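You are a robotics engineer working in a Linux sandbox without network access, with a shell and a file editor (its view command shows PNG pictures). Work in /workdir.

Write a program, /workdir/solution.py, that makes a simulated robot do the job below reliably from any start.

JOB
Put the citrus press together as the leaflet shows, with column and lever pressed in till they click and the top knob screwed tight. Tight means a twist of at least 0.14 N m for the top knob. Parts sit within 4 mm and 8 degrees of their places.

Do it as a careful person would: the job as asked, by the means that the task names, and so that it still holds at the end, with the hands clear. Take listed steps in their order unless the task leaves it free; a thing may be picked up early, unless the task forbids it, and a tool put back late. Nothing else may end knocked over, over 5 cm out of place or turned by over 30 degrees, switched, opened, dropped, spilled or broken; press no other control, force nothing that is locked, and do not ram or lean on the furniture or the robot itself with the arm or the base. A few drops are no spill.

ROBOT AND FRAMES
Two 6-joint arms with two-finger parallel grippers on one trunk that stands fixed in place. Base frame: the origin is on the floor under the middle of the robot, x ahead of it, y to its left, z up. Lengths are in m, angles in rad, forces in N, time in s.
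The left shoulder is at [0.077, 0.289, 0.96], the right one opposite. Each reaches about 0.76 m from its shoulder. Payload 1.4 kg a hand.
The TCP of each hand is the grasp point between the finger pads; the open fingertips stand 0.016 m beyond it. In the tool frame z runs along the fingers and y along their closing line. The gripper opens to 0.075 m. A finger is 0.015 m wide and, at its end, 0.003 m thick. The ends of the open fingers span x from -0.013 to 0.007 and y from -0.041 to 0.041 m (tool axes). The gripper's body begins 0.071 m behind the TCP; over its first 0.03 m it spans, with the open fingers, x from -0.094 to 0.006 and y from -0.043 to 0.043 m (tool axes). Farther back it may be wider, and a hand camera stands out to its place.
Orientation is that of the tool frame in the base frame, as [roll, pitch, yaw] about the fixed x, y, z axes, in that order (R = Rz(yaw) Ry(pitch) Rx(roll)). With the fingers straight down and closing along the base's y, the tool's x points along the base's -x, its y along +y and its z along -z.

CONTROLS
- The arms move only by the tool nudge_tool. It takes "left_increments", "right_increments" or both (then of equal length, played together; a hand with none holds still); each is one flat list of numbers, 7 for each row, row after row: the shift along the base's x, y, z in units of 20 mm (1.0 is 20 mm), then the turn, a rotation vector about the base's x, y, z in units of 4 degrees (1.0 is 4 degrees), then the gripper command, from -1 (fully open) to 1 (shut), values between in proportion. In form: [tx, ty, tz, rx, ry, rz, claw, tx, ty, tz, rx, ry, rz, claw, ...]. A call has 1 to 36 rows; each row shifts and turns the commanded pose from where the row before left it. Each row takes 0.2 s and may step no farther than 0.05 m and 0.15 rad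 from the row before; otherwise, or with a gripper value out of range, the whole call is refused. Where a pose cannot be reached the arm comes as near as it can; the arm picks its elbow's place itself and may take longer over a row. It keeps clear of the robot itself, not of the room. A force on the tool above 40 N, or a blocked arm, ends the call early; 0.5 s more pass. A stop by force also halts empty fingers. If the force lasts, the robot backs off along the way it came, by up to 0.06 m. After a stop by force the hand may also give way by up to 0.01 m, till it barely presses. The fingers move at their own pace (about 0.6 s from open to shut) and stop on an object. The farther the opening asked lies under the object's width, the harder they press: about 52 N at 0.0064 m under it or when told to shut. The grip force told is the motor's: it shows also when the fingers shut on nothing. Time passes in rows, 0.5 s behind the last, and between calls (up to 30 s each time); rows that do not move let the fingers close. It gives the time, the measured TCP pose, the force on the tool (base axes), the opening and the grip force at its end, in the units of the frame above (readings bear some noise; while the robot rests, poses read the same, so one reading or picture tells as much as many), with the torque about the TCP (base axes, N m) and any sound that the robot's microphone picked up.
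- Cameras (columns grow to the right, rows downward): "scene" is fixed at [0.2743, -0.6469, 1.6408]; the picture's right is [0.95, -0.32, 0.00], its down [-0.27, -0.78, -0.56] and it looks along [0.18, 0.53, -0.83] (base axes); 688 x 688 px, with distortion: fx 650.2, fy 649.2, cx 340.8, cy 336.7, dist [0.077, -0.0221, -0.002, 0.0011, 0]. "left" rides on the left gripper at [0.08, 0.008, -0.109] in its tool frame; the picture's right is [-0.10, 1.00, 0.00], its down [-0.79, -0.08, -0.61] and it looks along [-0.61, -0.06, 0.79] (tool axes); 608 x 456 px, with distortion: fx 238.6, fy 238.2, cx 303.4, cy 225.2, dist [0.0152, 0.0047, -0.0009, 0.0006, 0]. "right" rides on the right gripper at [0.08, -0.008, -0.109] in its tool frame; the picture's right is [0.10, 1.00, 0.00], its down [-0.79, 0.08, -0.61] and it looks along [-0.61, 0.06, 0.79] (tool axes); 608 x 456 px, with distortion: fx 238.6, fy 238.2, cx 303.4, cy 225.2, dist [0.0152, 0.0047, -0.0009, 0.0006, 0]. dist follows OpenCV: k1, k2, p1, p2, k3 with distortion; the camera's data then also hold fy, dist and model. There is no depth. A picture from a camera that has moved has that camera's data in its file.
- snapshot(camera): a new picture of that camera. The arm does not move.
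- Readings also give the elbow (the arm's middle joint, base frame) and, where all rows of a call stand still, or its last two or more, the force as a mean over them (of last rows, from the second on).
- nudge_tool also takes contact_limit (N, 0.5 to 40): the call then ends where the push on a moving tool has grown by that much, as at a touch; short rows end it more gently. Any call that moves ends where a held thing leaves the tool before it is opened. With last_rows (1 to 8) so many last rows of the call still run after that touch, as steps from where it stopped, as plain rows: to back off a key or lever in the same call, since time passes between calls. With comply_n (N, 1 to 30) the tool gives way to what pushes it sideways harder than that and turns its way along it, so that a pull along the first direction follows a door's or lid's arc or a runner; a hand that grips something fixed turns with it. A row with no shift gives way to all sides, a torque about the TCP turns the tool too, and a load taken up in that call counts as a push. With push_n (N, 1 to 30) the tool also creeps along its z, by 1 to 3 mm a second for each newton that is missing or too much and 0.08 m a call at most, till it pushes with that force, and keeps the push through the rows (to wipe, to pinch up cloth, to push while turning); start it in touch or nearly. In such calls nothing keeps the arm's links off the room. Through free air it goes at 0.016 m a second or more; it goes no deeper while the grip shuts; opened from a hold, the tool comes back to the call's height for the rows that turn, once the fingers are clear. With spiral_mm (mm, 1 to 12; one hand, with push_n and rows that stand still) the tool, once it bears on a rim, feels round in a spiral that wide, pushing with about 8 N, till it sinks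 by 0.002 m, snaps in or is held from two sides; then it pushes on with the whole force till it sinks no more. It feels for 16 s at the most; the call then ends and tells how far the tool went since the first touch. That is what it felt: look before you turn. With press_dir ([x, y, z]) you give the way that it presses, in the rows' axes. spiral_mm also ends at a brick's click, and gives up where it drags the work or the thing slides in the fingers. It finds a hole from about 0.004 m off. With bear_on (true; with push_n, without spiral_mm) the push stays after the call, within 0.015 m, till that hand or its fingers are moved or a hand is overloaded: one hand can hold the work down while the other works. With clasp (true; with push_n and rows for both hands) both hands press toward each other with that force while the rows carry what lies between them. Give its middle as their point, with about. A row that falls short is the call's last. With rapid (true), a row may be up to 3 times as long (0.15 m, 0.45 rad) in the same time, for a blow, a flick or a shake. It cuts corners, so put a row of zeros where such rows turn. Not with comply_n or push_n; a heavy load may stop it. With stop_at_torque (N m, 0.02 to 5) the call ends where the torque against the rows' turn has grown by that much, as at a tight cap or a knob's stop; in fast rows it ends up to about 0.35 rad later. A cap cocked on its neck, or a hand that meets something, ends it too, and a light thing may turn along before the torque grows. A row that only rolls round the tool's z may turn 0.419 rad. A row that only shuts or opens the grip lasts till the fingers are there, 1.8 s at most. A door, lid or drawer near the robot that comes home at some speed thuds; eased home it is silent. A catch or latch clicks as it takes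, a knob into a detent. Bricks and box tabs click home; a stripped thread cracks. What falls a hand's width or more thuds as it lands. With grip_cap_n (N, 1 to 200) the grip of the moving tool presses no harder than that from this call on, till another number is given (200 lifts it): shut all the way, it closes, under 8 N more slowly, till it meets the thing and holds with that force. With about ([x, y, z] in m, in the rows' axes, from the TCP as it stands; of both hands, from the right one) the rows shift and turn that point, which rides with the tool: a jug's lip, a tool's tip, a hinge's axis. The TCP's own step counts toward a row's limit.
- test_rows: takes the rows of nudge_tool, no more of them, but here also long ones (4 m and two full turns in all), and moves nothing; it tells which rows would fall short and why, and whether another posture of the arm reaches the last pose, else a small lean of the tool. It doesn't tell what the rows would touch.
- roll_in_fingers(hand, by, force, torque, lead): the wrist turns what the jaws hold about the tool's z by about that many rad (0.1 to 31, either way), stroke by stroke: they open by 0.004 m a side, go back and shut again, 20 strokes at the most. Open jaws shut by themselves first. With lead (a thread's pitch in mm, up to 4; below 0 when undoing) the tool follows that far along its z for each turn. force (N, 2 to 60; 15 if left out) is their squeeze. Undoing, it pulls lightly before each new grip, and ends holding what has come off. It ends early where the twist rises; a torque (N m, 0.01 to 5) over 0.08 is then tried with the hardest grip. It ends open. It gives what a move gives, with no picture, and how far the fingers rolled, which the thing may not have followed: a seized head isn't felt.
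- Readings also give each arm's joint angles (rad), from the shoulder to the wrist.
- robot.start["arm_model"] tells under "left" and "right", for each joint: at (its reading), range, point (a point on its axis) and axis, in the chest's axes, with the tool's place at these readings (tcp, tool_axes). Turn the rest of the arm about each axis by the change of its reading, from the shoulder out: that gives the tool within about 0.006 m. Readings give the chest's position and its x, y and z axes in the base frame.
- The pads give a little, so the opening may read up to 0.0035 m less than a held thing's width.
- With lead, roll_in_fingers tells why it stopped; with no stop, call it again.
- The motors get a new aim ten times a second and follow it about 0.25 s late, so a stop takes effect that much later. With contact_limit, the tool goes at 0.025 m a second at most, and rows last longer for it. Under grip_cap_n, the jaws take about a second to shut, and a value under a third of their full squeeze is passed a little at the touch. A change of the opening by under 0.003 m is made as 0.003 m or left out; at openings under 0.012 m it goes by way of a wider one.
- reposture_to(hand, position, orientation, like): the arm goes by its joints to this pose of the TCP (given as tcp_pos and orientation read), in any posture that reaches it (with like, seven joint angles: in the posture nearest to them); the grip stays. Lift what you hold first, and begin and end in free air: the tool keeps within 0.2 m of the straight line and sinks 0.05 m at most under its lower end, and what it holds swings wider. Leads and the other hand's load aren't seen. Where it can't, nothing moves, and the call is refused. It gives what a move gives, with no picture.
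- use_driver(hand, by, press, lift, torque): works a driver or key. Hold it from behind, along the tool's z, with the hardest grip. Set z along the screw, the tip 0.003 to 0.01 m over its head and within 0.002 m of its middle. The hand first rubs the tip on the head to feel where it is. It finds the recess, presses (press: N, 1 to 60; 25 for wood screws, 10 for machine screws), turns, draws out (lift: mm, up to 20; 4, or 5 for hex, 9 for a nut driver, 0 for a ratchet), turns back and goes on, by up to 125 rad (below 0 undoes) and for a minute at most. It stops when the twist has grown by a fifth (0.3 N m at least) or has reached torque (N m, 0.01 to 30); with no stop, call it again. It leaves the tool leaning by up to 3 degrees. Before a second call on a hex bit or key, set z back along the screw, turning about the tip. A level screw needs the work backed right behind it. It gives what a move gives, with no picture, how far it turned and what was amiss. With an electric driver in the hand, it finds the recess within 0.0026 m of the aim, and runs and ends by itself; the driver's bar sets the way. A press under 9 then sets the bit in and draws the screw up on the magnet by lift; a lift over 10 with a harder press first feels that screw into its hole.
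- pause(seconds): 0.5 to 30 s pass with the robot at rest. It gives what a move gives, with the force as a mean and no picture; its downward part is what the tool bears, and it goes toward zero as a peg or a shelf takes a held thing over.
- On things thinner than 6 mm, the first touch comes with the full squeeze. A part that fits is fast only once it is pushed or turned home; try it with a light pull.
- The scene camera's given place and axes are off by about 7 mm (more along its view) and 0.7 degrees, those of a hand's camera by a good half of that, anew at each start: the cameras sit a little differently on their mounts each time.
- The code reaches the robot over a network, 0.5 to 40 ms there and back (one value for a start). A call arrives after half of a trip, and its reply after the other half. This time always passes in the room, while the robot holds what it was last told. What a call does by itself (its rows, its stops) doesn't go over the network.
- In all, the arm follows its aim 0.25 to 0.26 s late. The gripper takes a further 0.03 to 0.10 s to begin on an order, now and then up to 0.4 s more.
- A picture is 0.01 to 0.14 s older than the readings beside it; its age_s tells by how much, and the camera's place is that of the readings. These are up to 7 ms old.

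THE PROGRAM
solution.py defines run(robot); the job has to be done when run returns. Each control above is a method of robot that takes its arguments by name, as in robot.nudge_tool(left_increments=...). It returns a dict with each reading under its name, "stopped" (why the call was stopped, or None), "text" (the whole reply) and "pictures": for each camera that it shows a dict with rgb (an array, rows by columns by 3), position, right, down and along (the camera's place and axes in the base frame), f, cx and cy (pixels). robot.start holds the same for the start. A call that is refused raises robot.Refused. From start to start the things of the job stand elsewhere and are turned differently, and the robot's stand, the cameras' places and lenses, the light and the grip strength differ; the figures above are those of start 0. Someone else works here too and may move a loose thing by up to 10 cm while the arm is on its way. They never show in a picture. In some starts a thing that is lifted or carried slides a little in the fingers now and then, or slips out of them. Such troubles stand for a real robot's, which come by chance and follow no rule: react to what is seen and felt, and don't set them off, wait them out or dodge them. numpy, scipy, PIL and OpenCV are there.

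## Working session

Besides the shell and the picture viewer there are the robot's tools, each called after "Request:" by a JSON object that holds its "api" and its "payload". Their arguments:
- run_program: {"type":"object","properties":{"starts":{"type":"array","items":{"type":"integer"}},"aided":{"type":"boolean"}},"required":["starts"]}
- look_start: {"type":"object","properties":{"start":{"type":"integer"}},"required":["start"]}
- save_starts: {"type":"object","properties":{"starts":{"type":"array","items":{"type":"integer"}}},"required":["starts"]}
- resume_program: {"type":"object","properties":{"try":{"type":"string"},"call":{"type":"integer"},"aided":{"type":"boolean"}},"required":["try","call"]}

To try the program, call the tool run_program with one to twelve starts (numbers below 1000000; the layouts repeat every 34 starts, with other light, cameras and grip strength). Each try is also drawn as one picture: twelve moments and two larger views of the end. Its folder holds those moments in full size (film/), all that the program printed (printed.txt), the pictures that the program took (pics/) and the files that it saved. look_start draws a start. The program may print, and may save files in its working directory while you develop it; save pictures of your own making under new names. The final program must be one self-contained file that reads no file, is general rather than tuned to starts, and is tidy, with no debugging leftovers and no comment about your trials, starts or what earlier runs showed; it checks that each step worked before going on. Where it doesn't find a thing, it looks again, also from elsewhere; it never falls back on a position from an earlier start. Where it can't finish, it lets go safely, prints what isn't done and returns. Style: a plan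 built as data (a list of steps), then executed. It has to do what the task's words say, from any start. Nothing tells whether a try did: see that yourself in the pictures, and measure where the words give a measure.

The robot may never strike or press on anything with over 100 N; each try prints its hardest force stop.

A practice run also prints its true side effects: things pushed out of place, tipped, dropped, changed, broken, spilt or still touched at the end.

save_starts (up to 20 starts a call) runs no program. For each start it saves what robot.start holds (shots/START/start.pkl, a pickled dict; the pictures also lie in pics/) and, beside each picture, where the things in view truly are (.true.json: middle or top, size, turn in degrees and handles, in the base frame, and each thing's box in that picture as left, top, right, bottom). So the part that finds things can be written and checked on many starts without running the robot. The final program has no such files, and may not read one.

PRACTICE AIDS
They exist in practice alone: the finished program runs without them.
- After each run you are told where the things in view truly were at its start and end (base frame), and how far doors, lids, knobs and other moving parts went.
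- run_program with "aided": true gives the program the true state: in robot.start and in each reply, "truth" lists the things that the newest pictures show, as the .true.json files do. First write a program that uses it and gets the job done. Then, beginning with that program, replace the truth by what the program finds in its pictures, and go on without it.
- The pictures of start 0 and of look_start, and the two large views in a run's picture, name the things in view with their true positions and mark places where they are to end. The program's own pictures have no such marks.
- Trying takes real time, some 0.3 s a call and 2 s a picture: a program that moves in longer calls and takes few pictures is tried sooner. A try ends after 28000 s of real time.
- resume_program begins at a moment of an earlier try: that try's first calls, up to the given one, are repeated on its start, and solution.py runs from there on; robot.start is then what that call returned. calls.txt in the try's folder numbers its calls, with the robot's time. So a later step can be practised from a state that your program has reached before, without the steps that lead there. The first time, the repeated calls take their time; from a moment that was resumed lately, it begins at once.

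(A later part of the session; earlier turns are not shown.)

```bash
cd /workdir; W=110 dev/lg 035_start21 "===== ring arm" 120 | cut -c1-112 | grep -v settle
```

```text
 944.9 ===== ring arm
 944.9 look 598 scene lea:0.86/0.5 bas:0.72/0.2 hea:0.56/0.1 fun:0.62/0.2 str:0.75/0.1 col:0.41/0.2 cup:0.63/0
 944.9 best ring arm right skew 0 cost 2.4 final True w 7 at [ 35.5 -66.4 24. ] pick (-18, 45) place (46, 45) [ 
 957.8 look 602 right lea:0.89/1.1 bas:0.76/0.5 rin:0.79/0.9 col:0.40/1.6 spr:0.48/0.4 spa:0.79/1.3 cup:0.67/0
 959.9 look 605 right lea:0.81/1.4 bas:0.72/1.2 rin:0.73/2.2 col:0.42/1.6 spa:0.83/1.0 cup:0.68/0.8 buf:0.82/0
 964.5 look 610 right lea:0.85/0.6 bas:0.75/0.4 col:0.44/1.2 rin:0.81/2.3 spr:0.48/0.4 spa:0.86/0.7 cup:0.71/0
 964.5 take ring arm opening 7.5 inhand [-0.4 -0.6 -0.3 0.4 -0.1 -0.6] F [-0.5 -0.6 -2.7] dz 17.8 calls 12
 964.5 best ring arm right skew 0 cost 0.1 final True w 7 at [ 35.1 -67. 23.7] pick (-19, 45) place (45, 46) [ 5
 970.9 look 612 right lea:0.84/0.9 col:0.51/0.9 rin:0.79/0.3 spa:0.82/1.0 spr:0.51/0.7 buf:0.73/0.2
 978.1 watch True [-184.1 197.1 73.9] calls 1
 978.1 look 615 left lea:0.84/0.5 rin:0.79/2.3 hea:0.57/0.7 col:0.50/0.6 str:0.63/0.5
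 978.1 look 616 right lea:0.79/3.6 rin:0.79/0.4 col:0.51/1.7 bas:0.77/0.6 spa:0.79/0.6 spr:0.55/0.4 buf:0.74/0
 980.6 z 136 off [ 0.5 0.3 134.5 -0.1 0.2 -0.2] F [ 2.1 -0.6 -0.8] push 0
 981.5 z 131 off [ -0.1 -1.3 130.9 -0.1 0.1 -0.1] F [ 1.1 -0.9 1.5] push 2
 982.4 z 125 off [ -0.3 0.1 130.6 0.2 -0.4 -0.1] F [ 6.1 -3. 2.5] push 0
 984.0 z 100 off [ -2. -0.1 114.2 1. -0.3 -0.3] F [-10.1 0.3 0.2] push 0
 984.9 z 108 off [ -2. -0.6 112.9 0.8 1. -0.5] F [-7.6 1.9 1. ] push 5
 987.5 z 108 off [ -2.3 -0.2 108.3 0.8 1.6 -0.9] F [-1.3 -0.3 6.4] push 7
 990.8 z 108 off [ -1.7 -0.8 108.3 1.2 1.6 -1.1] F [-3.1 -0.9 9.2] push 10
 990.8 SNAG the ring arm jams
 998.0 look 628 scene lea:0.85/0.4 bas:0.72/0.3 hea:0.56/0.1 fun:0.63/0.3 str:0.74/0.1 lev:0.74/0.2 spa:0.71/0
1000.6 best ring arm right skew 0 cost 0.1 final True w 7 at [ 34.8 -66.7 23.7] pick (43, 45) place (45, 45) [ 5
1001.7 look 631 right lea:0.86/1.1 col:0.54/0.9 rin!:0.58/5.7 spa:0.77/0.6 bas:0.87/0.1 spr:0.51/0.9 buf:0.69/
1009.1 watch True [-183.3 199.4 72.4] calls 1
1009.1 look 634 left lea:0.85/0.5 hea:0.60/0.3 rin:0.83/2.4 col:0.49/1.4 str:0.69/0.6
1009.1 look 635 right lea:0.88/1.3 rin:0.82/2.4 col:0.51/0.8 bas:0.81/0.2 spa:0.77/0.4 spr:0.52/0.7 buf:0.74/0
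1015.1 z 136 off [ -0.1 -0.9 135.7 -0.3 0.1 -0.2] F [ 1.5 0.6 -0.4] push 0
1016.1 z 131 off [ 0. -0.3 131.8 -0. 0.1 -0. ] F [ 1.1 -0.8 -1.5] push 2
1017.0 z 131 off [ 0.1 -0.1 127. -0. 0.2 -0. ] F [ 0.1 -0.9 -1. ] push 3
1017.8 z 125 off [ 0.1 0.6 125.3 -0.1 -0. 0.1] F [-6.3 0.8 -4.7] push 0
1019.1 z 100 off [ -0.1 0.2 123.2 0.3 -1.6 -0.3] F [-1.3 -0.9 4. ] push 0
1020.1 z 108 off [ -0.3 0.2 117.7 0.2 0.7 -0.3] F [-1.8 2. 0.9] push 5
1022.6 z 108 off [ -0.4 -0.4 114.5 0.6 0.5 -1.1] F [-2.9 1.8 3.9] push 7
1026.0 z 108 off [ -1.1 1. 112.6 0.7 0.7 -1.3] F [ 0.5 -0.2 8.8] push 10
1026.0 SNAG the ring arm jams
1033.1 look 652 scene lea:0.85/0.4 bas:0.72/0.3 hea:0.57/0.1 fun:0.63/0.3 str:0.73/0.1 cup:0.60/0.1 col:0.50/0
1035.6 by_table ring arm right cost 2.8 calls 0
1035.6 best ring arm right skew 0 cost 2.8 final False w 7 at [ 33.7 -64.6 24. ] pick (43, 30) place (57, 26) [5
1042.8 look 655 right lea:0.96/1.4 rin:0.84/0.9 buf:0.85/0.2
1049.6 look 662 right lea:0.94/2.2 rin:0.83/1.0 buf:0.82/1.0
1049.6 best ring arm right skew 0 cost 1.2 final True w 38 at [ 0. -18. 31.] pick (27, 55) place (15, 55) [ 584.
1053.8 look 665 right lea:0.83/0.8 rin:0.75/1.1 buf:0.81/1.1
1055.1 look 667 right lea:0.86/1.5 rin:0.66/0.9 buf:0.81/0.7
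1059.1 look 671 right lea:0.83/2.1 rin:0.66/1.8
1059.1 take ring arm opening 37.2 inhand [-0.5 -1.2 -0.6 0.4 0.4 0.3] F [ 1.4 2.7 -2.8] dz 21.6 calls 9
1059.1 best ring arm right skew 0 cost 0.0 final True w 38 at [ -0.5 -19.2 30.4] pick (28, 55) place (16, 56) [ 
1065.3 look 673 right lea:0.64/1.0 rin:0.68/1.4 buf:0.83/0.5
1072.8 watch True [-68.1 207.2 28.6] calls 1
1072.8 look 676 left lea:0.84/1.1 rin:0.77/0.9 col:0.43/0.8
1072.8 look 677 right lea:0.76/0.4 rin:0.67/1.1 buf:0.90/0.9
1076.3 z 136 off [ 0.4 0.2 139.2 0.1 -0. -0. ] F [1. 0.6 0. ] push 0
1077.3 z 131 off [ -0.8 -1. 132.1 -0.2 0.4 -0.2] F [0.6 0.1 0.3] push 2
1078.2 z 131 off [ -0.3 -0.1 131. 0.1 0. -0.1] F [-6.8 -0.9 1.9] push 3
1080.0 z 131 off [ 0. -1.4 131.3 0. -0.1 -0.3] F [-1.6 -1. 2.6] push 3
1082.2 z 131 off [ -0.3 -0.5 131.8 -0.1 -0.1 -0.5] F [ 2.8 -0.5 3.9] push 3
1084.9 z 131 off [ 0.1 -1. 131.1 -0.1 -0.1 -0.9] F [-6.8 -0.2 2.5] push 4
1088.7 z 131 off [ -0.1 -0.3 131.2 -0.1 0. -1.1] F [-1.5 -0.3 3.7] push 4
1091.2 z 131 off [ 0.1 -2.5 120.2 -0.1 0.8 -1.4] F [3.7 1.9 2.1] push 6
1092.4 z 100 off [ 0.3 0. 115.3 0.4 -0.5 -1.1] F [-2.9 -1.4 8.3] push 0
1093.3 z 108 off [ 0.3 -1.7 115.2 0.3 -0. -1.2] F [-0.6 1.6 3.9] push 5
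1095.9 z 108 off [ 0.5 -1. 108. -0. 0.2 -1.2] F [-4.4 -0.1 1.9] push 7
1097.6 z 75 off [-0.2 -1.2 82.7 0. -0.2 -1.1] F [-3.2 0.3 3.1] push 0
1099.2 z 50 off [-0.1 -0.4 62.8 -0.1 -0.2 -0.9] F [-5.9 -0.9 5.7] push 0
1100.2 z 58 off [ 0.1 -0.6 62.3 0. -0.1 -0.9] F [-3.4 -0.4 3.5] push 5
1102.7 z 58 off [ 0.1 -1.6 50.2 -0.3 0.6 -1.4] F [-3.2 0.5 1.8] push 7
1104.3 z 25 off [-0.9 -0.2 29.1 -0.3 0.7 -0.9] F [-2.9 -0.8 0.9] push 0
1105.8 z 0 off [-0.9 0. 2.2 -0.2 0.3 -0.8] F [2.1 0.2 1.1] push 0
1106.8 z 0 off [-0.3 -1.7 2.2 -0.2 0. -1. ] F [-5.2 0.3 4.1] push 4
1109.9 look 701 right lea:0.84/1.0 bas:0.60/0.2 rin:0.76/3.3 col:0.77/0.4 spa:0.87/0.6 cup:0.66/0.5 kno:0.56/0
1109.9 look 702 left lea:0.83/1.0 col:0.39/1.0
1109.9 z 0 off [-0.5 -1.3 -2.1 0.2 -2.1 -3. ] F 
1109.9 DONE ring arm off [-0.5 -1.3 -2.1 0.2 -2.1 -3. ]
1111.5 CHECKPOINT fit ring arm 703
1111.5 ===== funnel
1111.5 look 704 scene lea:0.86/0.4 bas:0.70/0.2 hea:0.58/0.1 fun:0.62/0.2 str:0.75/0.1 rin:0.68/0.2 cup:0.65/0
1111.5 best funnel right skew 0 cost 1.5 final True w 2 at [38.9 0. 49. ] pick (-27, 20) place (-3, 22) [ 506. -
1123.8 look 708 right lea:0.90/1.7 bas:0.68/1.9 str:0.70/2.7 hea:0.62/0.7 lev:0.65/0.6 cup:0.65/0.4 fun:0.70/0
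1126.6 look 712 right lea:0.93/0.2 bas:0.62/1.3 fun:0.70/0.4 str:0.71/0.5 lev:0.64/0.7 hea:0.57/0.3 cup:0.65/0
1132.0 look 716 right lea:0.92/1.2 bas:0.69/0.8 str:0.71/1.5 fun:0.69/3.7 lev:0.65/0.3 cup:0.67/0.2 rin:0.81/0
1132.0 take funnel opening 3.0 inhand [-0.6 -4.2 -0.3 1. -1. 0.7] F [ 0.9 -0.4 -4.5] dz 4.2 calls 12
1132.0 best funnel right skew 0 cost 0.8 final True w 2 at [38.3 -4.2 48.7] pick (-27, 20) place (-2, 23) [ 506.
1136.6 look 718 right lea:0.90/1.5 bas:0.72/0.9 rin:0.63/1.5 hea:0.51/1.5 cup:0.70/0.2 fun:0.71/1.2 col!:0.31/
1143.7 watch True [ 1.1 271. 74.9] calls 1
1143.7 look 721 left lea:0.86/1.5 bas:0.71/1.4 rin:0.69/1.4 col:0.62/0.8 cup:0.70/0.6 fun:0.64/0.3 spa:0.84/0.
1143.7 look 722 right lea:0.88/1.3 bas:0.73/0.2 fun:0.70/0.8 rin:0.65/0.6 hea:0.51/0.8 cup:0.71/0.2 col:0.44/0
1146.8 z 21 off [-1.3 -0.2 20.4 -0.1 0.3 0.1] F [ 0.1 -0.2 0.7] push 0
1147.7 z 16 off [-3.7 0.2 11.6 -0.1 1.3 -0.2] F [0.6 0. 0.4] push 2
1148.7 z 0 off [-0.4 0.3 -0.2 0. 0.2 -0.1] F [-1.3 -0.7 0.3] push 0
1149.6 z 0 off [-0. 0. -0.2 0. 0.1 -0.1] F [-0.1 0.8 4.2] push 4
1152.8 look 731 right lea:0.88/1.0 bas:0.70/0.3 hea:0.55/1.1 rin:0.59/0.8 cup:0.72/0.0 fun:0.76/0.9 col:0.52/0
1152.8 look 732 left lea:0.88/0.8 bas:0.71/0.5 rin:0.72/0.9 col:0.61/0.3 cup:0.69/0.6 fun:0.74/0.6 spa:0.86/0.
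1152.8 z 0 off [-0. 0.9 -0.2 0.2 0.1 -0.2] F 
1152.8 DONE funnel off [-0. 0.9 -0.2 0.2 0.1 -0.2]
1154.5 CHECKPOINT fit funnel 733
1154.5 ===== strainer
1154.5 look 734 scene lea:0.85/0.4 bas:0.70/0.1 hea:0.57/0.1 rin:0.54/0.2 str:0.73/0.1 fun:0.63/0.2 lev:0.69/0
1154.5 best strainer right skew 0 cost 2.2 final True w 49 at [ 0. -4. 26.] pick (-47, 35) place (14, 35) [ 506.
1166.4 look 738 right hea:0.61/2.0 str:0.65/0.5
1168.6 look 741 right hea:0.60/1.1 str:0.60/0.7
1173.3 look 745 right hea:0.60/0.9 str:0.56/0.5
1173.3 take strainer opening 46.7 inhand [ 0.1 0.7 0.1 0.3 -0. -0.1] F [ 0.7 0.5 -1.5] dz 7.1 calls 11
1173.3 best strainer right skew 0 cost 0.8 final True w 49 at [ 0.1 -3.3 26.1] pick (-47, 35) place (14, 35) [ 5
1178.5 look 747 right lea:0.87/1.3 bas:0.72/1.0 rin:0.56/1.2 fun:0.64/0.6 cup:0.73/0.2 str:0.58/0.2 col:0.71/1
1185.6 watch True [-58.9 263.4 73.5] calls 1
1185.6 look 750 left lea:0.82/1.1 bas:0.68/1.3 rin:0.71/1.0 fun:0.71/0.5 cup:0.69/0.9 col:0.43/1.0 spa:0.83/0.
1185.6 look 751 right lea:0.90/1.3 bas:0.65/0.8 fun:0.59/0.9 rin:0.59/0.7 str:0.60/0.3 cup:0.58/0.2 col:0.87/0
```

```bash
cd /workdir; W=110 dev/lg 035_start0 "===== ring arm" 50 | cut -c1-112 | grep -v settle; W=120 dev/lg 035_start21 "===== cup" 10 | cut -c1-150
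```

```text
 389.5 ===== ring arm
 389.5 look 215 scene lea:0.53/1.8 bas:0.75/0.7 hea:0.57/0.2 str:0.77/0.3 fun:0.76/0.1 col:0.52/0.8 cup:0.67/1
 389.5 best ring arm right skew 0 cost 1.4 final True w 38 at [-0. 24. 27.] pick (34, 50) place (11, 50) [511.5 
 400.8 look 219 right lea:0.64/2.1 rin:0.71/0.7
 401.9 look 221 right lea:0.70/1.4 rin:0.72/2.4
 406.2 look 225 right lea:0.72/1.0 rin:0.72/1.5
 406.2 take ring arm opening 37.6 inhand [ 0. 3.1 -0.1 0.9 0.1 -0. ] F [-1.6 -2. -2. ] dz 26.2 calls 10
 406.2 best ring arm right skew 0 cost 0.0 final True w 38 at [ 0. 27.1 26.9] pick (34, 49) place (11, 49) [511.
 412.1 look 227 right lea:0.68/1.4 bas:0.67/0.9 col:0.60/1.4 rin:0.73/0.7 cup:0.55/0.5 kno:0.47/0.4
 418.6 watch True [-50.1 266.1 77.4] calls 1
 418.6 look 230 left lea:0.69/1.3 rin:0.82/3.3 col:0.38/0.8 hea:0.45/0.4 fun:0.74/0.8 str:0.56/0.4 lev:0.53/0.
 418.6 look 231 right lea:0.56/1.0 bas:0.60/0.8 rin:0.77/0.9 col:0.62/1.4 cup:0.55/0.3 kno:0.42/0.3
 421.8 z 136 off [ -0.5 0.3 138. 0.1 -0.1 -0.1] F [-1. 0.5 -0.3] push 0
 422.7 z 131 off [ -1.3 -0.7 134.2 -0.3 0.5 0.1] F [-1.8 -1.3 -0.9] push 2
 423.6 z 131 off [ 0.3 0.5 132.3 -0.1 0.1 0.1] F [ 1.4 -0.3 1.4] push 3
 425.4 z 131 off [ 1.5 0.3 126.7 0. 0. -0.1] F [ 0.2 -0.4 -0.6] push 3
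 426.7 z 100 off [ 2.9 1. 121. -0.1 -1.7 0.2] F [-7.5 -3.7 8.9] push 0
 427.6 z 108 off [ 2.1 0.4 120.7 0.1 -0.7 0.2] F [ 1.5 -0.1 1. ] push 5
 430.1 z 108 off [ 2.3 1.8 120.2 0.1 -0.9 0.4] F [-0.5 -0.6 4.1] push 7
 433.6 z 108 off [ 2.1 1.3 100.7 -0. 0.1 0.2] F [ 5.9 0.9 -0.3] push 10
 435.2 z 75 off [ 2.7 1.5 84.2 0.9 -1.5 0.1] F [-1.5 -1.7 -2.2] push 0
 436.1 z 83 off [ 3.1 1.4 85.5 0.8 -1.7 0.1] F [ 3.9 1.2 -0.1] push 5
 438.7 z 83 off [ 3.6 0.3 84.6 1.2 -2. 0.2] F [11. 4.8 0.1] push 7
 442.0 z 83 off [ 1.8 1. 76.5 1.1 -1.4 0.2] F [10.9 2.8 -1.2] push 10
 443.5 z 50 off [ 3.3 1.9 74.1 1.9 -3.6 -0.3] F [ 1.1 -1. 2.6] push 0
 444.5 z 58 off [ 2.5 1.2 76.7 1.2 -2.4 0.2] F [ 9.9 2.9 -4.3] push 5
 447.0 z 58 off [ 3. 1.5 77.1 1.4 -2.2 -0.1] F [ 9.5 3.8 -2.8] push 7
 450.5 z 58 off [ 3.2 1.1 75.5 1.4 -2.4 -0.1] F [12.5 5.7 -1.5] push 10
 450.5 SNAG the ring arm jams
 457.0 look 253 scene lea:0.75/0.9 bas:0.73/0.5 hea:0.56/0.1 str:0.76/0.3 fun:0.76/0.1 rin:0.77/3.6 cup:0.67/0
 460.8 best ring arm right skew 0 cost 0.0 final True w 38 at [ 0.2 28.7 25. ] pick (11, 56) place (11, 57) [511
 462.0 look 256 right lea:0.76/1.2 col:0.63/2.3 rin:0.87/0.4 kno:0.39/0.5 cup:0.71/0.3
 468.1 watch True [-34.5 209.4 59. ] calls 1
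 468.1 look 259 left lea:0.77/0.9 rin:0.81/1.6 col:0.39/1.3 hea:0.50/0.6 lev:0.58/1.2
 468.1 look 260 right lea:0.74/0.9 rin:0.79/0.5 col:0.70/0.5 bas:0.67/1.0 cup:0.69/0.5 kno:0.36/0.4
 470.7 z 136 off [ -0.7 0.8 137.2 0.1 0.2 0. ] F [ 0.6 -0.4 -1.9] push 0
 471.6 z 131 off [ -0.5 -1. 132.2 -0.4 0.4 0.1] F [ 1.5 0.1 -0.3] push 2
 472.5 z 131 off [ -0.7 -0.3 120.4 -0.6 1.1 -0.1] F [ 3.5 1.7 -1.2] push 3
 473.7 z 100 off [ 0.1 -0.1 100.6 -0.1 0.3 -0.2] F [-0.6 -0.6 -0.8] push 0
 475.0 z 75 off [-0.1 0.6 75. -0.3 0.4 -0.3] F [-0.1 0.4 -0.7] push 0
 476.3 z 50 off [-0.4 0.5 48.4 -0.4 0.6 -0.2] F [ 0. -1.4 2.2] push 0
 477.6 z 25 off [ 0.2 -0.4 24.4 -0.4 0.5 -0.2] F [-0.5 -0.3 -0.7] push 0
 479.0 z 0 off [ 0.1 -0.4 -0.2 -0.4 0.4 -0.2] F [-1.5 -1.4 -1.1] push 0
 479.9 z 0 off [ 0.4 -0.6 0.5 0.2 -0.5 -0.3] F [0. 0.7 2.7] push 4
 482.9 look 274 right lea:0.74/1.1 bas:0.54/1.4 col:0.83/1.0 spa:0.86/1.1 cup:0.45/0.9 rin:0.60/2.8 buf:0.86/0
 482.9 look 275 left lea:0.76/0.8 hea:0.50/0.6 col:0.36/0.7 lev:0.56/1.0
 601.7 ===== cup
 601.7 look 365 scene lea:0.83/1.1 bas:0.69/0.2 hea:0.55/0.2 fun:0.60/0.4 str:0.73/0.2 cup:0.61/0.4 col:0.41/0.4 rin:0.7
 601.7 best cup right skew 0 cost 1.9 final True w 56 at [ 0. -10. 52.] pick (-28, 65) place (-1, 65) [ 506.2 -257.9] calls 0
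 608.6 look 368 right lea:0.77/4.4 cup:0.75/2.4
 610.1 settle True [ 0.5 -0.1 2.3 -0.1 -0.4 0.1] bias [-0.9 2. 0.5 -1.7 0.4 0.7] calls 0
 610.1 look 370 right lea:0.55/1.9 cup:0.55/3.5
 613.7 settle False [-1.9 0.9 -5.3 0.3 0.5 0.2] bias [-0.8 -2.5 -1.4 -1.1 1.3 -1.4] calls 3
 613.7 SNAG the fingers do not get round the cup
 627.6 admit cup [ 738.8 -532.9 766. ] up [0. 0. 1.] calls 0
 627.6 search done calls 0
```

```bash
cd /workdir; for r in runs/03[0-5]*; do [ -f $r/log.txt ] && grep -E "take (ring|head)|SNAG the (ring|head)|DONE (ring|head)" $r/log.txt | awk -v r=$(basename $r) '{printf "%s ", (NR==1? r":" : "")} /take/{printf "[take %s %s]", $3, ($3=="ring"?$6:$5)} /SNAG/{printf " SNAG(%s)", $NF} /DONE/{printf " DONE;"} END{if(NR)print ""}'; done
```

```text
034_start3: [take ring 37.5]  DONE; [take head 39.8]  DONE;
034_start4:  SNAG(fingers) [take ring 37.4] [take ring 7.2]  DONE; [take head 15.6]  DONE;
034_start8: [take ring 37.5]  DONE; [take head 15.7]  DONE;
035_start0: [take ring 37.6]  SNAG(jams)  DONE; [take head 39.5]  DONE;
035_start1: [take ring 37.5] [take ring 37.5]  DONE; [take head 15.7]  DONE;
035_start14: [take ring 37.7] [take ring 37.4]  DONE;  SNAG(was) [take head 15.8] [take head 15.7]  DONE;
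035_start21: [take ring 7.5]  SNAG(jams)  SNAG(jams) [take ring 37.2]  DONE; [take head 15.8] [take head 15.8]  DONE;
035_start28: [take ring 37.6] [take ring 37.4] [take ring 7.6]  DONE; [take head 15.6] [take head 15.6]  DONE;
035_start7: [take ring 7.8]  DONE; [take head 15.7]  DONE;
```

```bash
cd /workdir; W=150 dev/lg 035_start28 "===== knob" 60 | cut -c1-160; grep -n -B3 -A6 "out of reach" runs/035_start28/log.txt | cut -c1-160
```

```text
 927.1 ===== knob
 927.1 look 541 scene lea:0.84/0.4 bas:0.73/0.1 hea:0.34/0.4 rin:0.56/0.1 fun:0.61/0.2 str:0.59/0.1 spr:0.37/0.0 spa:0.66/0.1 lev:0.70/0.1 buf:0.63/0.
 927.1 best knob right skew 0 cost 1.0 final True w 36 at [-0. 6. 25.] pick (-9, 45) place (1, 45) [ 587.2 -163.6] calls 0
 939.1 look 545 right bas:0.68/1.5 lea:0.80/1.7 rin:0.72/1.0 hea:0.65/0.8 col:0.36/0.6 spr:0.59/1.4 spa:0.68/1.9 kno:0.61/0.8
 940.6 settle True [-1.2 -0.2 -0.4 0. 0.6 -0. ] bias [-1.4 3.9 -3.3 6.7 0.6 1. ] calls 0
 940.6 look 547 right bas:0.72/1.3 lea:0.77/0.8 rin:0.68/0.8 col:0.47/0.2 spa:0.79/1.4 spr:0.63/0.6 hea:0.63/0.4 kno:0.65/0.9
 943.5 settle True [-0.3 -0.9 -1. -0. -0. -0.2] bias [-2. 2.4 -0.4 0.8 2.3 -0.8] calls 2
 946.1 look 553 right bas:0.70/1.0 lea:0.76/1.1 rin:0.69/1.4 hea:0.67/0.7 col:0.35/0.7 spr:0.59/0.6 spa:0.76/1.3 kno:0.70/0.8
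 946.1 take knob opening 35.0 inhand [ 0. -0.5 -2.9 0. 0.1 0. ] F [-1.3 -0.1 -1.4] dz 9.0 calls 12
 946.1 best knob right skew 0 cost 0.2 final True w 36 at [ 0. 5.5 22.1] pick (-9, 44) place (0, 45) [ 587.2 -163.6] calls 0
 951.6 look 555 right lea:0.74/2.0 hea:0.70/2.7 col:0.52/0.5 spr:0.39/0.2 buf:0.81/1.1 kno:0.77/0.2
 957.9 watch True [-45.6 274.9 27. ] calls 1
 957.9 look 558 left lea:0.62/0.7 hea:0.47/2.5 col!:0.21/0.8 buf:0.75/0.5 spr:0.37/0.4 kno:0.60/0.7
 957.9 look 559 right lea:0.81/1.1 hea:0.72/0.4 col:0.48/0.4 spr:0.36/0.4 kno:0.70/0.4 buf:0.82/1.0
 957.9 settle True [-0. -0.1 1.2 -0.1 0.2 0. ] bias [-2. 2.4 -0.4 0.8 2.3 -0.8] calls 0
 959.5 z 11 off [ 0.5 -0.7 11.7 -0. -0.1 -0. ] F [1.2 0.8 0. ] push 0
 960.4 z 10 off [-0.8 -0.1 7.9 -0. 0.3 0.1] F [3.5 1.5 2.3] push 2
 961.4 z 0 off [-0.8 0.6 8.2 -0. -0.1 0.2] F [2.1 0.7 5.8] push 4
 965.7 look 567 right lea:0.47/1.3 hea:0.46/2.1 spr:0.41/0.7 col!:0.17/0.6 rin!:0.26/1.0 buf:0.41/3.4 kno:0.63/1.6
 965.7 look 568 left lea:0.61/1.1 hea:0.48/0.9 col!:0.19/0.5 spr:0.39/0.4 buf:0.68/0.5 kno:0.50/1.8
 965.7 z 0 off [ 0.1 0.8 7.9 -0. -0.1 -5.8] F 
 965.7 sweep ('right', (-90, 55), array([-0., 10., 11.]), 165, 45) cpu 2.8
 978.0 look 572 right lea:0.71/1.8 hea:0.54/2.7 spr!:0.32/0.4 col:0.35/0.5 kno:0.58/2.1 buf:0.74/0.5
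 980.6 settle True [-0.5 0.8 -0.5 0. 0.1 0.2] bias [-0. 2.5 -0.7 -4.6 0.6 0.7] calls 1
 980.6 look 575 right lea:0.77/2.6 hea:0.42/2.5 col:0.43/0.9 spr:0.39/0.5 buf:0.77/0.9 kno:0.55/0.9
 980.6 to go 35.97698145078497
1035.8 settle True [-0.2 -1.1 0.3 0. 0.1 -0.2] bias [-1. -0.9 -3.8 0.2 2.2 -0.8] calls 2
1035.8 look 599 right lea:0.78/1.6 hea:0.49/2.6 spr:0.33/0.9 col:0.40/0.5 buf:0.73/0.8 kno:0.60/1.7
1035.8 to go 25.94811358494124
1092.2 settle True [ 0.2 0.4 -0.5 0. -0.1 0.1] bias [ 1.5 -9.6 5.1 -1.5 -1. 1. ] calls 2
1092.2 look 623 right lea:0.74/1.7 hea:0.47/1.9 spr:0.38/0.7 col:0.36/0.8 buf:0.65/1.7 kno:0.55/1.7
1092.2 to go 15.394688708412914
1146.2 settle True [ 0.8 -0.2 -0.7 0. 0.1 -0.2] bias [ 1.5 -9.6 5.1 -1.5 -1. 1. ] calls 0
1146.2 look 645 right lea:0.71/1.2 hea:0.46/3.1 spr!:0.30/0.6 col:0.42/0.3 buf:0.74/1.0 kno:0.60/1.7
1146.2 to go 4.883437682204671
1150.6 REPLY 648 {'stopped': 'stopped in row 7 (right hand): the held thing left the tool; the commanded pose is now the measured one'}
1169.5 REPLY 657 {'stopped': 'stopped in row 17 (right hand): the held thing left the tool; the commanded pose is now the measured one'}
1179.1 settle True [-0.9 0.5 -1.1 -0. 0.3 0. ] bias [ 2.4 -0.8 -3.1 1.7 2.6 2.7] calls 2
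1179.1 look 663 right lea:0.71/2.6 hea!:0.14/1.0 spr!:0.16/1.2 col!:0.29/2.9 rin!:0.26/1.0 buf:0.34/2.2 kno:0.46/1.3
1179.1 to go -2.2827386375338707
1188.3 tight True 0.07 0.53 11.19999999999999
1191.9 DONE knob off [-0.2 -0.2 -0.5 0.2 -0.3 -5.8]
1192.9 CHECKPOINT fit knob 677
1192.9 ===== lever
1192.9 look 678 scene lea:0.85/0.3 bas:0.70/1.7 hea:0.50/1.4 rin:0.41/1.1 fun:0.42/0.9 str!:0.26/0.4 spr:0.44/0.1 spa:0.80/0.3 lev:0.70/0.1 buf:0.56/0
1192.9 best lever right skew 0 cost 1.3 final True w 22 at [ 0. -12. 114.5] pick (60, 0) place (8, 90) [ 573.1 -211.2] calls 0
1200.8 look 681 right lea:0.92/1.5 bas:0.70/0.9 cup:0.61/0.6 fun!:0.30/0.7 rin:0.34/1.4 lev:0.70/0.6
1203.0 settle True [-0.8 -0.1 -1.7 -0.3 0.3 -0.1] bias [ 0.1 1.4 -3.8 3.4 1.4 0.4] calls 1
1203.0 look 684 right lea:0.80/4.7 bas:0.70/2.9 cup:0.40/1.5 rin:0.33/0.6 lev:0.67/0.6
1204.2 settle True [0.7 0.4 0.2 0. 0.1 0.1] bias [ 0.1 1.4 -3.8 3.4 1.4 0.4] calls 0
1206.6 look 688 right lea:0.90/1.0 bas:0.70/1.1 cup:0.54/0.9 fun!:0.21/0.5 rin!:0.30/1.1 lev:0.74/0.9
1206.6 take lever opening 21.2 inhand [-0. 2.9 0.4 1.3 0. 0.1] F [-0.1 -0.9 -1.9] dz 7.7 calls 10
1206.6 best lever right skew 0 cost 0.0 final True w 22 at [ -0. -9.1 114.9] pick (60, 0) place (8, 91) [ 573.4 -211. ] calls 0
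1217.5 look 691 right lea:0.71/0.7 kno:0.64/1.8 lev:0.66/0.7
1223.8 watch True [-86.6 255. 72.8] calls 1
1223.8 look 694 left lea:0.65/0.6 hea:0.53/1.4 spr:0.40/1.1 str!:0.14/0.4 col!:0.17/0.4 kno:0.54/1.3 buf:0.71/0.4 lev:0.73/2.1 fun:0.44/0.5
1223.8 look 695 right lea:0.70/0.2 kno:0.63/1.5 lev:0.68/0.7 buf:0.63/1.4
1225.2 settle True [ 1. 0.6 0.4 -0.2 0.1 0.4] bias [-1.9 1.9 -1.7 -0.9 3.8 0.4] calls 1
1226.4 z 20 off [ 1.7 -0.2 20.4 0.1 0. -0.2] F [0.9 1.6 2.6] push 0
1227.3 z 15 off [ 1.9 0.8 21.4 -0.1 -0.2 0.1] F [1.8 0.6 2.1] push 2
27- 158.8 settle True [ 1.2 -1.5  1.1 -0.   0.1 -0.2] bias [ -0.2   7.1 -17.7   7.2  -0.7   0.6] cpu 0.0 calls 1
28- 158.8  look 62 right lea:0.45/2.8 bas!:0.63/6.0 kno:0.55/1.1 buf:0.64/2.2
29- 163.1 settle False [ 0.6  1.7  1.3  0.1 -0.1  0.3] bias [-0.3 -6.5 13.5 -8.6 -1.4 -0.7] cpu 0.0 calls 3
30: 165.5 SNAG out of reach
31- 166.9 by_table buffer right cost 3.1 cpu 1.1 calls 0
32- 166.9 best buffer right skew 0 cost 3.1 final False w 34 at [  0.  -20.9  17.6] pick (-8, 46) place (-112, -45) [ 397.5 -454.6] cpu 3.0 calls 0
33- 181.9  look 72 right hea:0.59/1.9 str:0.63/2.9 fun:0.80/0.8 cup:0.43/1.5 buf:0.92/2.7 lev:0.77/0.6
34- 184.2 settle True [ 0.6  0.3  1.4  0.2 -0.3 -0.3] bias [-0.7 -3.   3.6 -3.5 -2.8 -0. ] cpu 0.0 calls 1
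35- 188.3  look 79 right hea:0.58/0.7 str:0.65/1.2 lev:0.80/0.5 buf:0.80/0.4
36- 189.6 CHECKPOINT bring_near buffer 80
```

```bash
cd /workdir; awk '$1>=640 && $1<=678' runs/035_start28/moves.txt | sed -E 's/  +/ /g' | cut -c1-200; sed -n '645,662p' runs/035_start28/calls.txt | cut -c1-220
```

```text
640 640 r 17 [ 0.022 0.989 0.559 1.289 0.91 -0.991] dq [ -2.7 -39.9 58.7 -39.1 3.7 -5.5] F [-4.7 1.4 -1. -0. -0.1 -0. ] op 49.6 
641 641 r 1 [ 0.021 0.965 0.571 1.255 0.913 -0.998] dq [ -1.8 -15.5 47.2 -4.7 0.8 1.2] F [-8.7 1.6 0. -0.1 -0.1 -0.1] op 34.8 
642 642 r 17 [ 0.434 0.877 0.746 1.124 -0.882 1.106] dq [ 2.5 -6.8 21.2 -0.3 5.7 13.8] F [-7.8 -6.3 -0.3 0. 0.1 0.1] op 34.6 
643 643 r 1 [ 0.433 0.882 0.738 1.133 -0.877 1.118] dq [ 3.8 -12.7 29.6 -9. 1.3 2.4] F [-2.3 -1.8 -1.1 -0. 0. 0. ] op 49.6 
644 644 r 9 [0.221 0.43 1.589 0.225 0.031 0.083] dq [ -0.7 -18.8 11.2 -6.8 5.5 -4.5] F [-4. -0.9 -1.5 -0. 0.1 -0.1] op 49.6 
646 646 r 9 [ 0.017 0.973 0.61 1.259 0.911 -0.996] dq [ -1. -24.1 21.7 -20.7 6.8 -4.4] F [11.9 -1.1 2.2 -0. 0.1 -0.1] op 49.6 
647 647 r 1 [ 0.017 0.977 0.579 1.258 0.919 -1.005] dq [ -0.6 -27.5 52.4 -20. -1.1 4.1] F [1.8 0.3 0.6 0. 0. 0. ] op 34.8 
648 649 r 17 [ 0.154 0.439 1.608 0.172 0.309 -0.114] dq [ 282.7 424.4 -820. 937.7 -1185.5 1234.2] F [-2.8 -0.8 0.4 0. 0. -0. ] op 35.4 stopped in row 7 (right hand): the held thing left the tool;
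650 650 r 1 [ 0.153 0.44 1.606 0.174 0.309 -0.116] dq [ 0.1 -0.4 -0.6 -0.2 0.4 1.4] F [ 0.4 -0.4 -0.1 0. 0. 0. ] op 50.4 
651 651 r 7 [ 0.024 0.968 0.634 1.264 0.912 -0.994] dq [ -6.8 -15.7 -0.5 -27.1 3.9 -4. ] F [-4.4 0.6 -0.3 -0.1 -0. -0.1] op 50.4 
652 652 r 1 [ 0.02 0.955 0.627 1.253 0.945 -0.997] dq [ -2.6 -2.6 6.9 -15.7 -29.6 -1.9] F [0.4 0.2 1. 0.1 0. 0.1] op 34.4 
653 653 r 17 [ 0.411 0.868 0.79 1.128 -0.9 1.121] dq [ 24.1 7.4 -11.4 -14.3 25. -2.4] F [ 1.1 -3.4 0.2 0.2 -0.1 0. ] op 34.0 
654 654 r 1 [ 0.428 0.868 0.793 1.115 -0.9 1.119] dq [ 6.6 7. -14.5 -1.8 24.5 -0.3] F [ 1.7 0.3 0.3 -0.1 -0. -0. ] op 50.0 
655 655 r 17 [ 0.024 0.96 0.646 1.252 0.911 -0.987] dq [ -6.2 -7.7 -11.8 -15. 4.8 -11.2] F [-5. 1.3 -1.7 -0.1 0. -0. ] op 50.0 
656 656 r 1 [ 0.02 0.937 0.657 1.233 0.937 -0.988] dq [ -2.3 15.7 -23.4 4.2 -21.4 -10.6] F [ 0.2 -0.1 0.7 0. 0. -0. ] op 34.4 
657 658 r 17 [ 0.404 0.783 0.948 0.97 -0.862 1. ] dq [ 30.9 92.1 -169.6 143.6 -13.3 119. ] F [1. 0.5 0.3 0. 0. 0. ] op 34.2 stopped in row 17 (right hand): the held thing left the tool
659 659 r 1 [ 0.405 0.786 0.943 0.976 -0.863 1.004] dq [ 0.3 -3.6 6.6 -8.2 1. -5. ] F [-2.1 -0.1 -0.3 0. 0. 0. ] op 50.2 
660 660 r 9 [0.22 0.428 1.604 0.214 0.028 0.077] dq [-1.1 -6.3 -0.6 -2.7 9.6 0.8] F [ 0.2 -0.1 0.2 0. -0. -0.1] op 50.2 
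661 661 r 1 [0.218 0.427 1.605 0.213 0.033 0.08 ] dq [ 3.2 -5.9 -5.5 1.4 7.1 6.7] F [ 3.5 0.9 1.1 -0.1 0. 0. ] op 50.2 
662 662 r 1 [0.222 0.427 1.602 0.219 0.034 0.082] dq [ 3.7 -6.3 -5.8 1.2 6.9 5.4] F [-5.4 -1.8 -2.7 0.1 -0.1 -0.1] op 50.2 
664 664 r 4 [ 0.106 0.502 1.479 0.35 0.491 -0.266] dq [ 0.8 4.9 -5.6 4.6 -1.9 -2.5] F [-3.7 -0.3 -1.7 0. -0. -0.1] op 50.2 
665 665 r 1 [ 0.12 0.489 1.505 0.318 0.435 -0.214] dq [ 4.2 -9.5 1.9 -3.3 -8.2 0.4] F [-2.7 -1.7 -1. 0. 0. 0.1] op 50.2 
666 666 r 1 [ 0.122 0.488 1.507 0.316 0.431 -0.214] dq [ 2.9 -8.4 -0.3 -1.2 -3.8 0.5] F [ 2.3 0.4 1.7 -0.1 0.1 0.1] op 34.2 
667 667 r 1 [ 0.124 0.482 1.518 0.303 0.421 -0.206] dq [ 4.5 -7.4 -2.6 2.1 -10.9 7. ] F [ 2.7 -1.3 0.2 0.1 0.2 0.3] op 34.2 
668 668 r 1 [ 0.127 0.482 1.518 0.303 0.408 -0.196] dq [ 6.4 -12.5 6.6 -8.3 -18.1 15.1] F [ 2.2 -1.4 0.2 0.2 0. 0.3] op 34.2 
669 669 r 1 [ 0.133 0.476 1.528 0.29 0.382 -0.175] dq [ 5.6 -12.1 6. -5.5 -13.4 10.6] F [ 6.8 -0.1 1.3 0.2 0. 0.3] op 34.2 
670 670 r 1 [ 0.135 0.47 1.54 0.274 0.374 -0.163] dq [ 9.4 -10.9 2. 0.2 -25.5 16. ] F [ 8.6 0.7 1.3 -0. 0.4 0.3] op 34.2 
671 671 r 1 [ 0.141 0.47 1.541 0.273 0.348 -0.146] dq [ 8.6 -15.5 9.4 -7. -20.8 15.5] F [ 0.8 -2.5 1.1 0.2 -0.1 0.2] op 34.2 
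672 672 r 1 [ 0.146 0.465 1.549 0.265 0.327 -0.13 ] dq [ 9. -14.5 8.8 -7.8 -21.2 17.1] F [ 2.5 -2. 0.9 0.2 0.2 0.3] op 34.2 
673 673 r 1 [ 0.151 0.461 1.557 0.254 0.307 -0.12 ] dq [ 9.2 -15.2 7.5 -4.2 -21.9 23.3] F [ 0.2 -3. 0.2 0.3 -0.1 0.5] op 34.2 
674 674 r 1 [ 0.153 0.459 1.561 0.245 0.3 -0.103] dq [ 6.6 -12.4 3.2 4.9 -15.5 6.6] F [ 3.1 -0.1 0.9 0. -0. 0.1] op 50.2 
675 675 r 3 [0.224 0.433 1.599 0.206 0.037 0.082] dq [ 0.7 -10.3 6.4 -0.6 -0.4 3.2] F [ 2.2 -0.1 0.2 0. 0. 0. ] op 50.2 
676 676 r 4 [0.223 0.409 1.391 0.44 0.038 0.084] dq [ 3.8 -7.6 -1.6 0.5 -1.7 2.5] F [-3.7 0. -3.8 -0.1 -0.1 -0. ] op 50.2 
645 1146.3 s snapshot
646 1148.9 s nudge_tool
647 1150.6 s nudge_tool
648 1153.0 s nudge_tool
649 1153.8 s reposture_to
650 1154.5 s nudge_tool
651 1156.4 s nudge_tool
652 1158.3 s nudge_tool
653 1162.8 s nudge_tool
654 1163.7 s nudge_tool
655 1167.6 s nudge_tool
656 1169.5 s nudge_tool
657 1173.7 s nudge_tool
658 1174.4 s reposture_to
659 1175.3 s nudge_tool
660 1177.7 s nudge_tool
661 1178.4 s nudge_tool
662 1179.1 s nudge_tool
```

```bash
cd /workdir; cp solution.py /tmp/sol_keep.py; cat > solution.py <<'E'
def run(robot):
    r=robot.snapshot(camera='scene')
    for t in r.get('truth') or []:
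        if any(k in t['name'] for k in ('base','strainer','knob','funnel')): print(t['name'],t['centre'],t['yaw'],t['tilt'])
    robot.snapshot(camera='right')
E
python - <<'E'
import pickle,glob
E
```

```text
(no output)
```

Request:
{"api": "resume_program", "payload": {"try": "035_start28", "call": 648, "aided": true}}

```text
start 28: the program ran to its end; ended at 1153 s after 2 calls; force stops 0; side effects: press buffer is still touched; press knob is still touched; picture: runs/036_start28/film.png
truly, at the start (base frame, m): press base middle [0.53, -0.17, 0.762], turned -90.0 degrees; juice cup middle [0.54, -0.291, 0.766], turned 157.0 degrees; square spacer middle [0.44, 0.004, 0.76], turned 29.0 degrees; ring arm middle [0.454, 0.12, 0.753], turned 128.0 degrees; juice funnel middle [0.344, -0.239, 0.761], turned -107.0 degrees; strainer cone middle [0.324, -0.406, 0.76], turned 31.0 degrees; return spring middle [0.671, 0.067, 0.764], turned 76.0 degrees; press head middle [0.471, -0.431, 0.762], turned 36.0 degrees; rubber buffer middle [0.708, -0.149, 0.748], turned -9.0 degrees; square column middle [0.337, 0.065, 0.75], turned 86.0 degrees; top knob middle [0.62, -0.066, 0.752], turned -68.0 degrees; press lever middle [0.654, -0.403, 0.751], turned -177.0 degrees
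truly, at the end (base frame, m): press base middle [0.53, -0.17, 0.762], turned -90.0 degrees; juice cup middle [0.504, -0.17, 0.784], turned 163.0 degrees; square spacer middle [0.585, -0.17, 0.805], turned 0.0 degrees; ring arm middle [0.534, -0.17, 0.838], turned -91.0 degrees; juice funnel middle [0.506, -0.17, 0.837], turned -113.0 degrees; strainer cone middle [0.506, -0.171, 0.866], turned 61.0 degrees; return spring middle [0.585, -0.17, 0.876], turned 48.0 degrees; press head middle [0.538, -0.178, 0.922], turned -90.0 degrees; rubber buffer middle [0.585, -0.17, 0.953], turned -2.0 degrees; square column middle [0.585, -0.17, 0.866], turned 0.0 degrees; top knob middle [0.585, -0.17, 0.976], turned -99.0 degrees; press lever middle [0.373, -0.111, 0.751], turned -31.0 degrees; press leaflet middle [0.858, -0.132, 0.873], turned -87.0 degrees
press base [0.53, -0.17, 0.762] -90.0 0
juice funnel [0.506, -0.17, 0.837] -113.0 1
strainer cone [0.506, -0.171, 0.866] 61.0 1
top knob [0.585, -0.17, 0.976] -99.0 0
```

```bash
cd /workdir; cat > solution.py <<'E'
def show(robot,tag):
    r=robot.snapshot(camera='scene')
    print(tag,[(t['name'].split()[-1],t['centre'],t['yaw'],t['tilt']) for t in r.get('truth') or [] if any(k in t['name'] for k in ('base','strainer','knob'))])
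def run(robot):
    s=robot.start
    print(s['right_tcp_pos'],s['right_orientation'],s['right_joint angles'],s['right_opening'])
    r=robot.reposture_to(hand='right',position=list(s['right_tcp_pos']),orientation=list(s['right_orientation']),like=list(s['right_joint angles']))
    print(r['right_tcp_pos'],r['right_orientation'],r['right_opening'],r['right_wrist_force'],r['stopped'],r.get('heard'))
    show(robot,'reposture')
    r=robot.nudge_tool(right_increments=[0,0,0,0,0,0,1-2*0.05/0.075],grip_cap_n=200)
    print(r['right_tcp_pos'],r['right_opening'],r['stopped'],r.get('heard'))
    show(robot,'open')
    robot.snapshot(camera='right')
E
```

```text
(no output)
```

Request:
{"api": "resume_program", "payload": {"try": "035_start28", "call": 648, "aided": true}}

```text
start 28: the program ran to its end; ended at 1155 s after 5 calls; force stops 0; side effects: none; picture: runs/037_start28/film.png
truly, at the start (base frame, m): press base middle [0.53, -0.17, 0.762], turned -90.0 degrees; juice cup middle [0.54, -0.291, 0.766], turned 157.0 degrees; square spacer middle [0.44, 0.004, 0.76], turned 29.0 degrees; ring arm middle [0.454, 0.12, 0.753], turned 128.0 degrees; juice funnel middle [0.344, -0.239, 0.761], turned -107.0 degrees; strainer cone middle [0.324, -0.406, 0.76], turned 31.0 degrees; return spring middle [0.671, 0.067, 0.764], turned 76.0 degrees; press head middle [0.471, -0.431, 0.762], turned 36.0 degrees; rubber buffer middle [0.708, -0.149, 0.748], turned -9.0 degrees; square column middle [0.337, 0.065, 0.75], turned 86.0 degrees; top knob middle [0.62, -0.066, 0.752], turned -68.0 degrees; press lever middle [0.654, -0.403, 0.751], turned -177.0 degrees
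truly, at the end (base frame, m): press base middle [0.53, -0.17, 0.762], turned -90.0 degrees; juice cup middle [0.504, -0.17, 0.784], turned 163.0 degrees; square spacer middle [0.585, -0.17, 0.805], turned 0.0 degrees; ring arm middle [0.534, -0.17, 0.838], turned -91.0 degrees; juice funnel middle [0.506, -0.17, 0.837], turned -113.0 degrees; strainer cone middle [0.506, -0.171, 0.866], turned 61.0 degrees; return spring middle [0.585, -0.17, 0.876], turned 48.0 degrees; press head middle [0.538, -0.178, 0.922], turned -90.0 degrees; rubber buffer middle [0.585, -0.17, 0.953], turned -2.0 degrees; square column middle [0.585, -0.17, 0.866], turned 0.0 degrees; top knob middle [0.585, -0.17, 0.976], turned -99.0 degrees; press lever middle [0.373, -0.111, 0.751], turned -31.0 degrees; press leaflet middle [0.858, -0.132, 0.873], turned -87.0 degrees
[0.5841, -0.1726, 0.9645] [2.983, 0.95, -2.801] [0.154, 0.438, 0.0, 1.606, 0.173, 1.262, -0.113] 0.0354
[0.5845, -0.174, 0.9641] [2.985, 0.95, -2.801] 0.0354 [-3.9, -0.9, 0.8] None None
reposture [('base', [0.53, -0.17, 0.762], -90.0, 0), ('cone', [0.506, -0.171, 0.866], 61.0, 1), ('knob', [0.585, -0.17, 0.976], -99.0, 0)]
[0.584, -0.1727, 0.964] 0.0504 None None
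open [('base', [0.53, -0.17, 0.762], -90.0, 0), ('cone', [0.506, -0.171, 0.866], 61.0, 1), ('knob', [0.585, -0.17, 0.976], -99.0, 0)]
```

```bash
cd /workdir; cat > solution.py <<'E'
def show(robot,tag):
    r=robot.snapshot(camera='scene')
    print(tag,[(t['name'].split()[-1],t['centre'],t['yaw'],t['tilt']) for t in r.get('truth') or [] if any(k in t['name'] for k in ('base','strainer','knob'))])
def run(robot):
    s=robot.start
    print(s['right_tcp_pos'],s['right_orientation'],s['right_joint angles'],s['right_opening'],s.get('heard'))
    show(robot,'now')
    robot.snapshot(camera='right')
E
```

```text
(no output)
```

Request:
{"api": "resume_program", "payload": {"try": "035_start28", "call": 651, "aided": true}}

```text
start 28: the program ran to its end; ended at 1156 s after 2 calls; force stops 0; side effects: press buffer is still touched; picture: runs/038_start28/film.png
truly, at the start (base frame, m): press base middle [0.53, -0.17, 0.762], turned -90.0 degrees; juice cup middle [0.54, -0.291, 0.766], turned 157.0 degrees; square spacer middle [0.44, 0.004, 0.76], turned 29.0 degrees; ring arm middle [0.454, 0.12, 0.753], turned 128.0 degrees; juice funnel middle [0.344, -0.239, 0.761], turned -107.0 degrees; strainer cone middle [0.324, -0.406, 0.76], turned 31.0 degrees; return spring middle [0.671, 0.067, 0.764], turned 76.0 degrees; press head middle [0.471, -0.431, 0.762], turned 36.0 degrees; rubber buffer middle [0.708, -0.149, 0.748], turned -9.0 degrees; square column middle [0.337, 0.065, 0.75], turned 86.0 degrees; top knob middle [0.62, -0.066, 0.752], turned -68.0 degrees; press lever middle [0.654, -0.403, 0.751], turned -177.0 degrees
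truly, at the end (base frame, m): press base middle [0.518, -0.177, 0.762], turned -92.0 degrees; juice cup middle [0.493, -0.176, 0.784], turned 160.0 degrees; square spacer middle [0.573, -0.179, 0.805], turned -3.0 degrees; ring arm middle [0.522, -0.175, 0.838], turned -94.0 degrees; juice funnel middle [0.493, -0.173, 0.838], turned -128.0 degrees; strainer cone middle [0.492, -0.173, 0.874], turned 22.0 degrees; return spring middle [0.574, -0.179, 0.876], turned 52.0 degrees; press head middle [0.526, -0.185, 0.922], turned -92.0 degrees; rubber buffer middle [0.573, -0.179, 0.953], turned -3.0 degrees; square column middle [0.573, -0.179, 0.866], turned -2.0 degrees; top knob middle [0.573, -0.179, 0.975], turned 170.0 degrees; press lever middle [0.373, -0.111, 0.751], turned -31.0 degrees; press leaflet middle [0.858, -0.132, 0.873], turned -87.0 degrees
[0.574, -0.1786, 0.958] [2.835, 0.904, -2.138] [0.024, 0.969, 0.0, 0.634, 1.264, 0.66, -0.993] 0.0504 None
now [('base', [0.518, -0.177, 0.762], -92.0, 0), ('cone', [0.492, -0.173, 0.874], 22.0, 16), ('knob', [0.573, -0.179, 0.975], 170.0, 0)]
```

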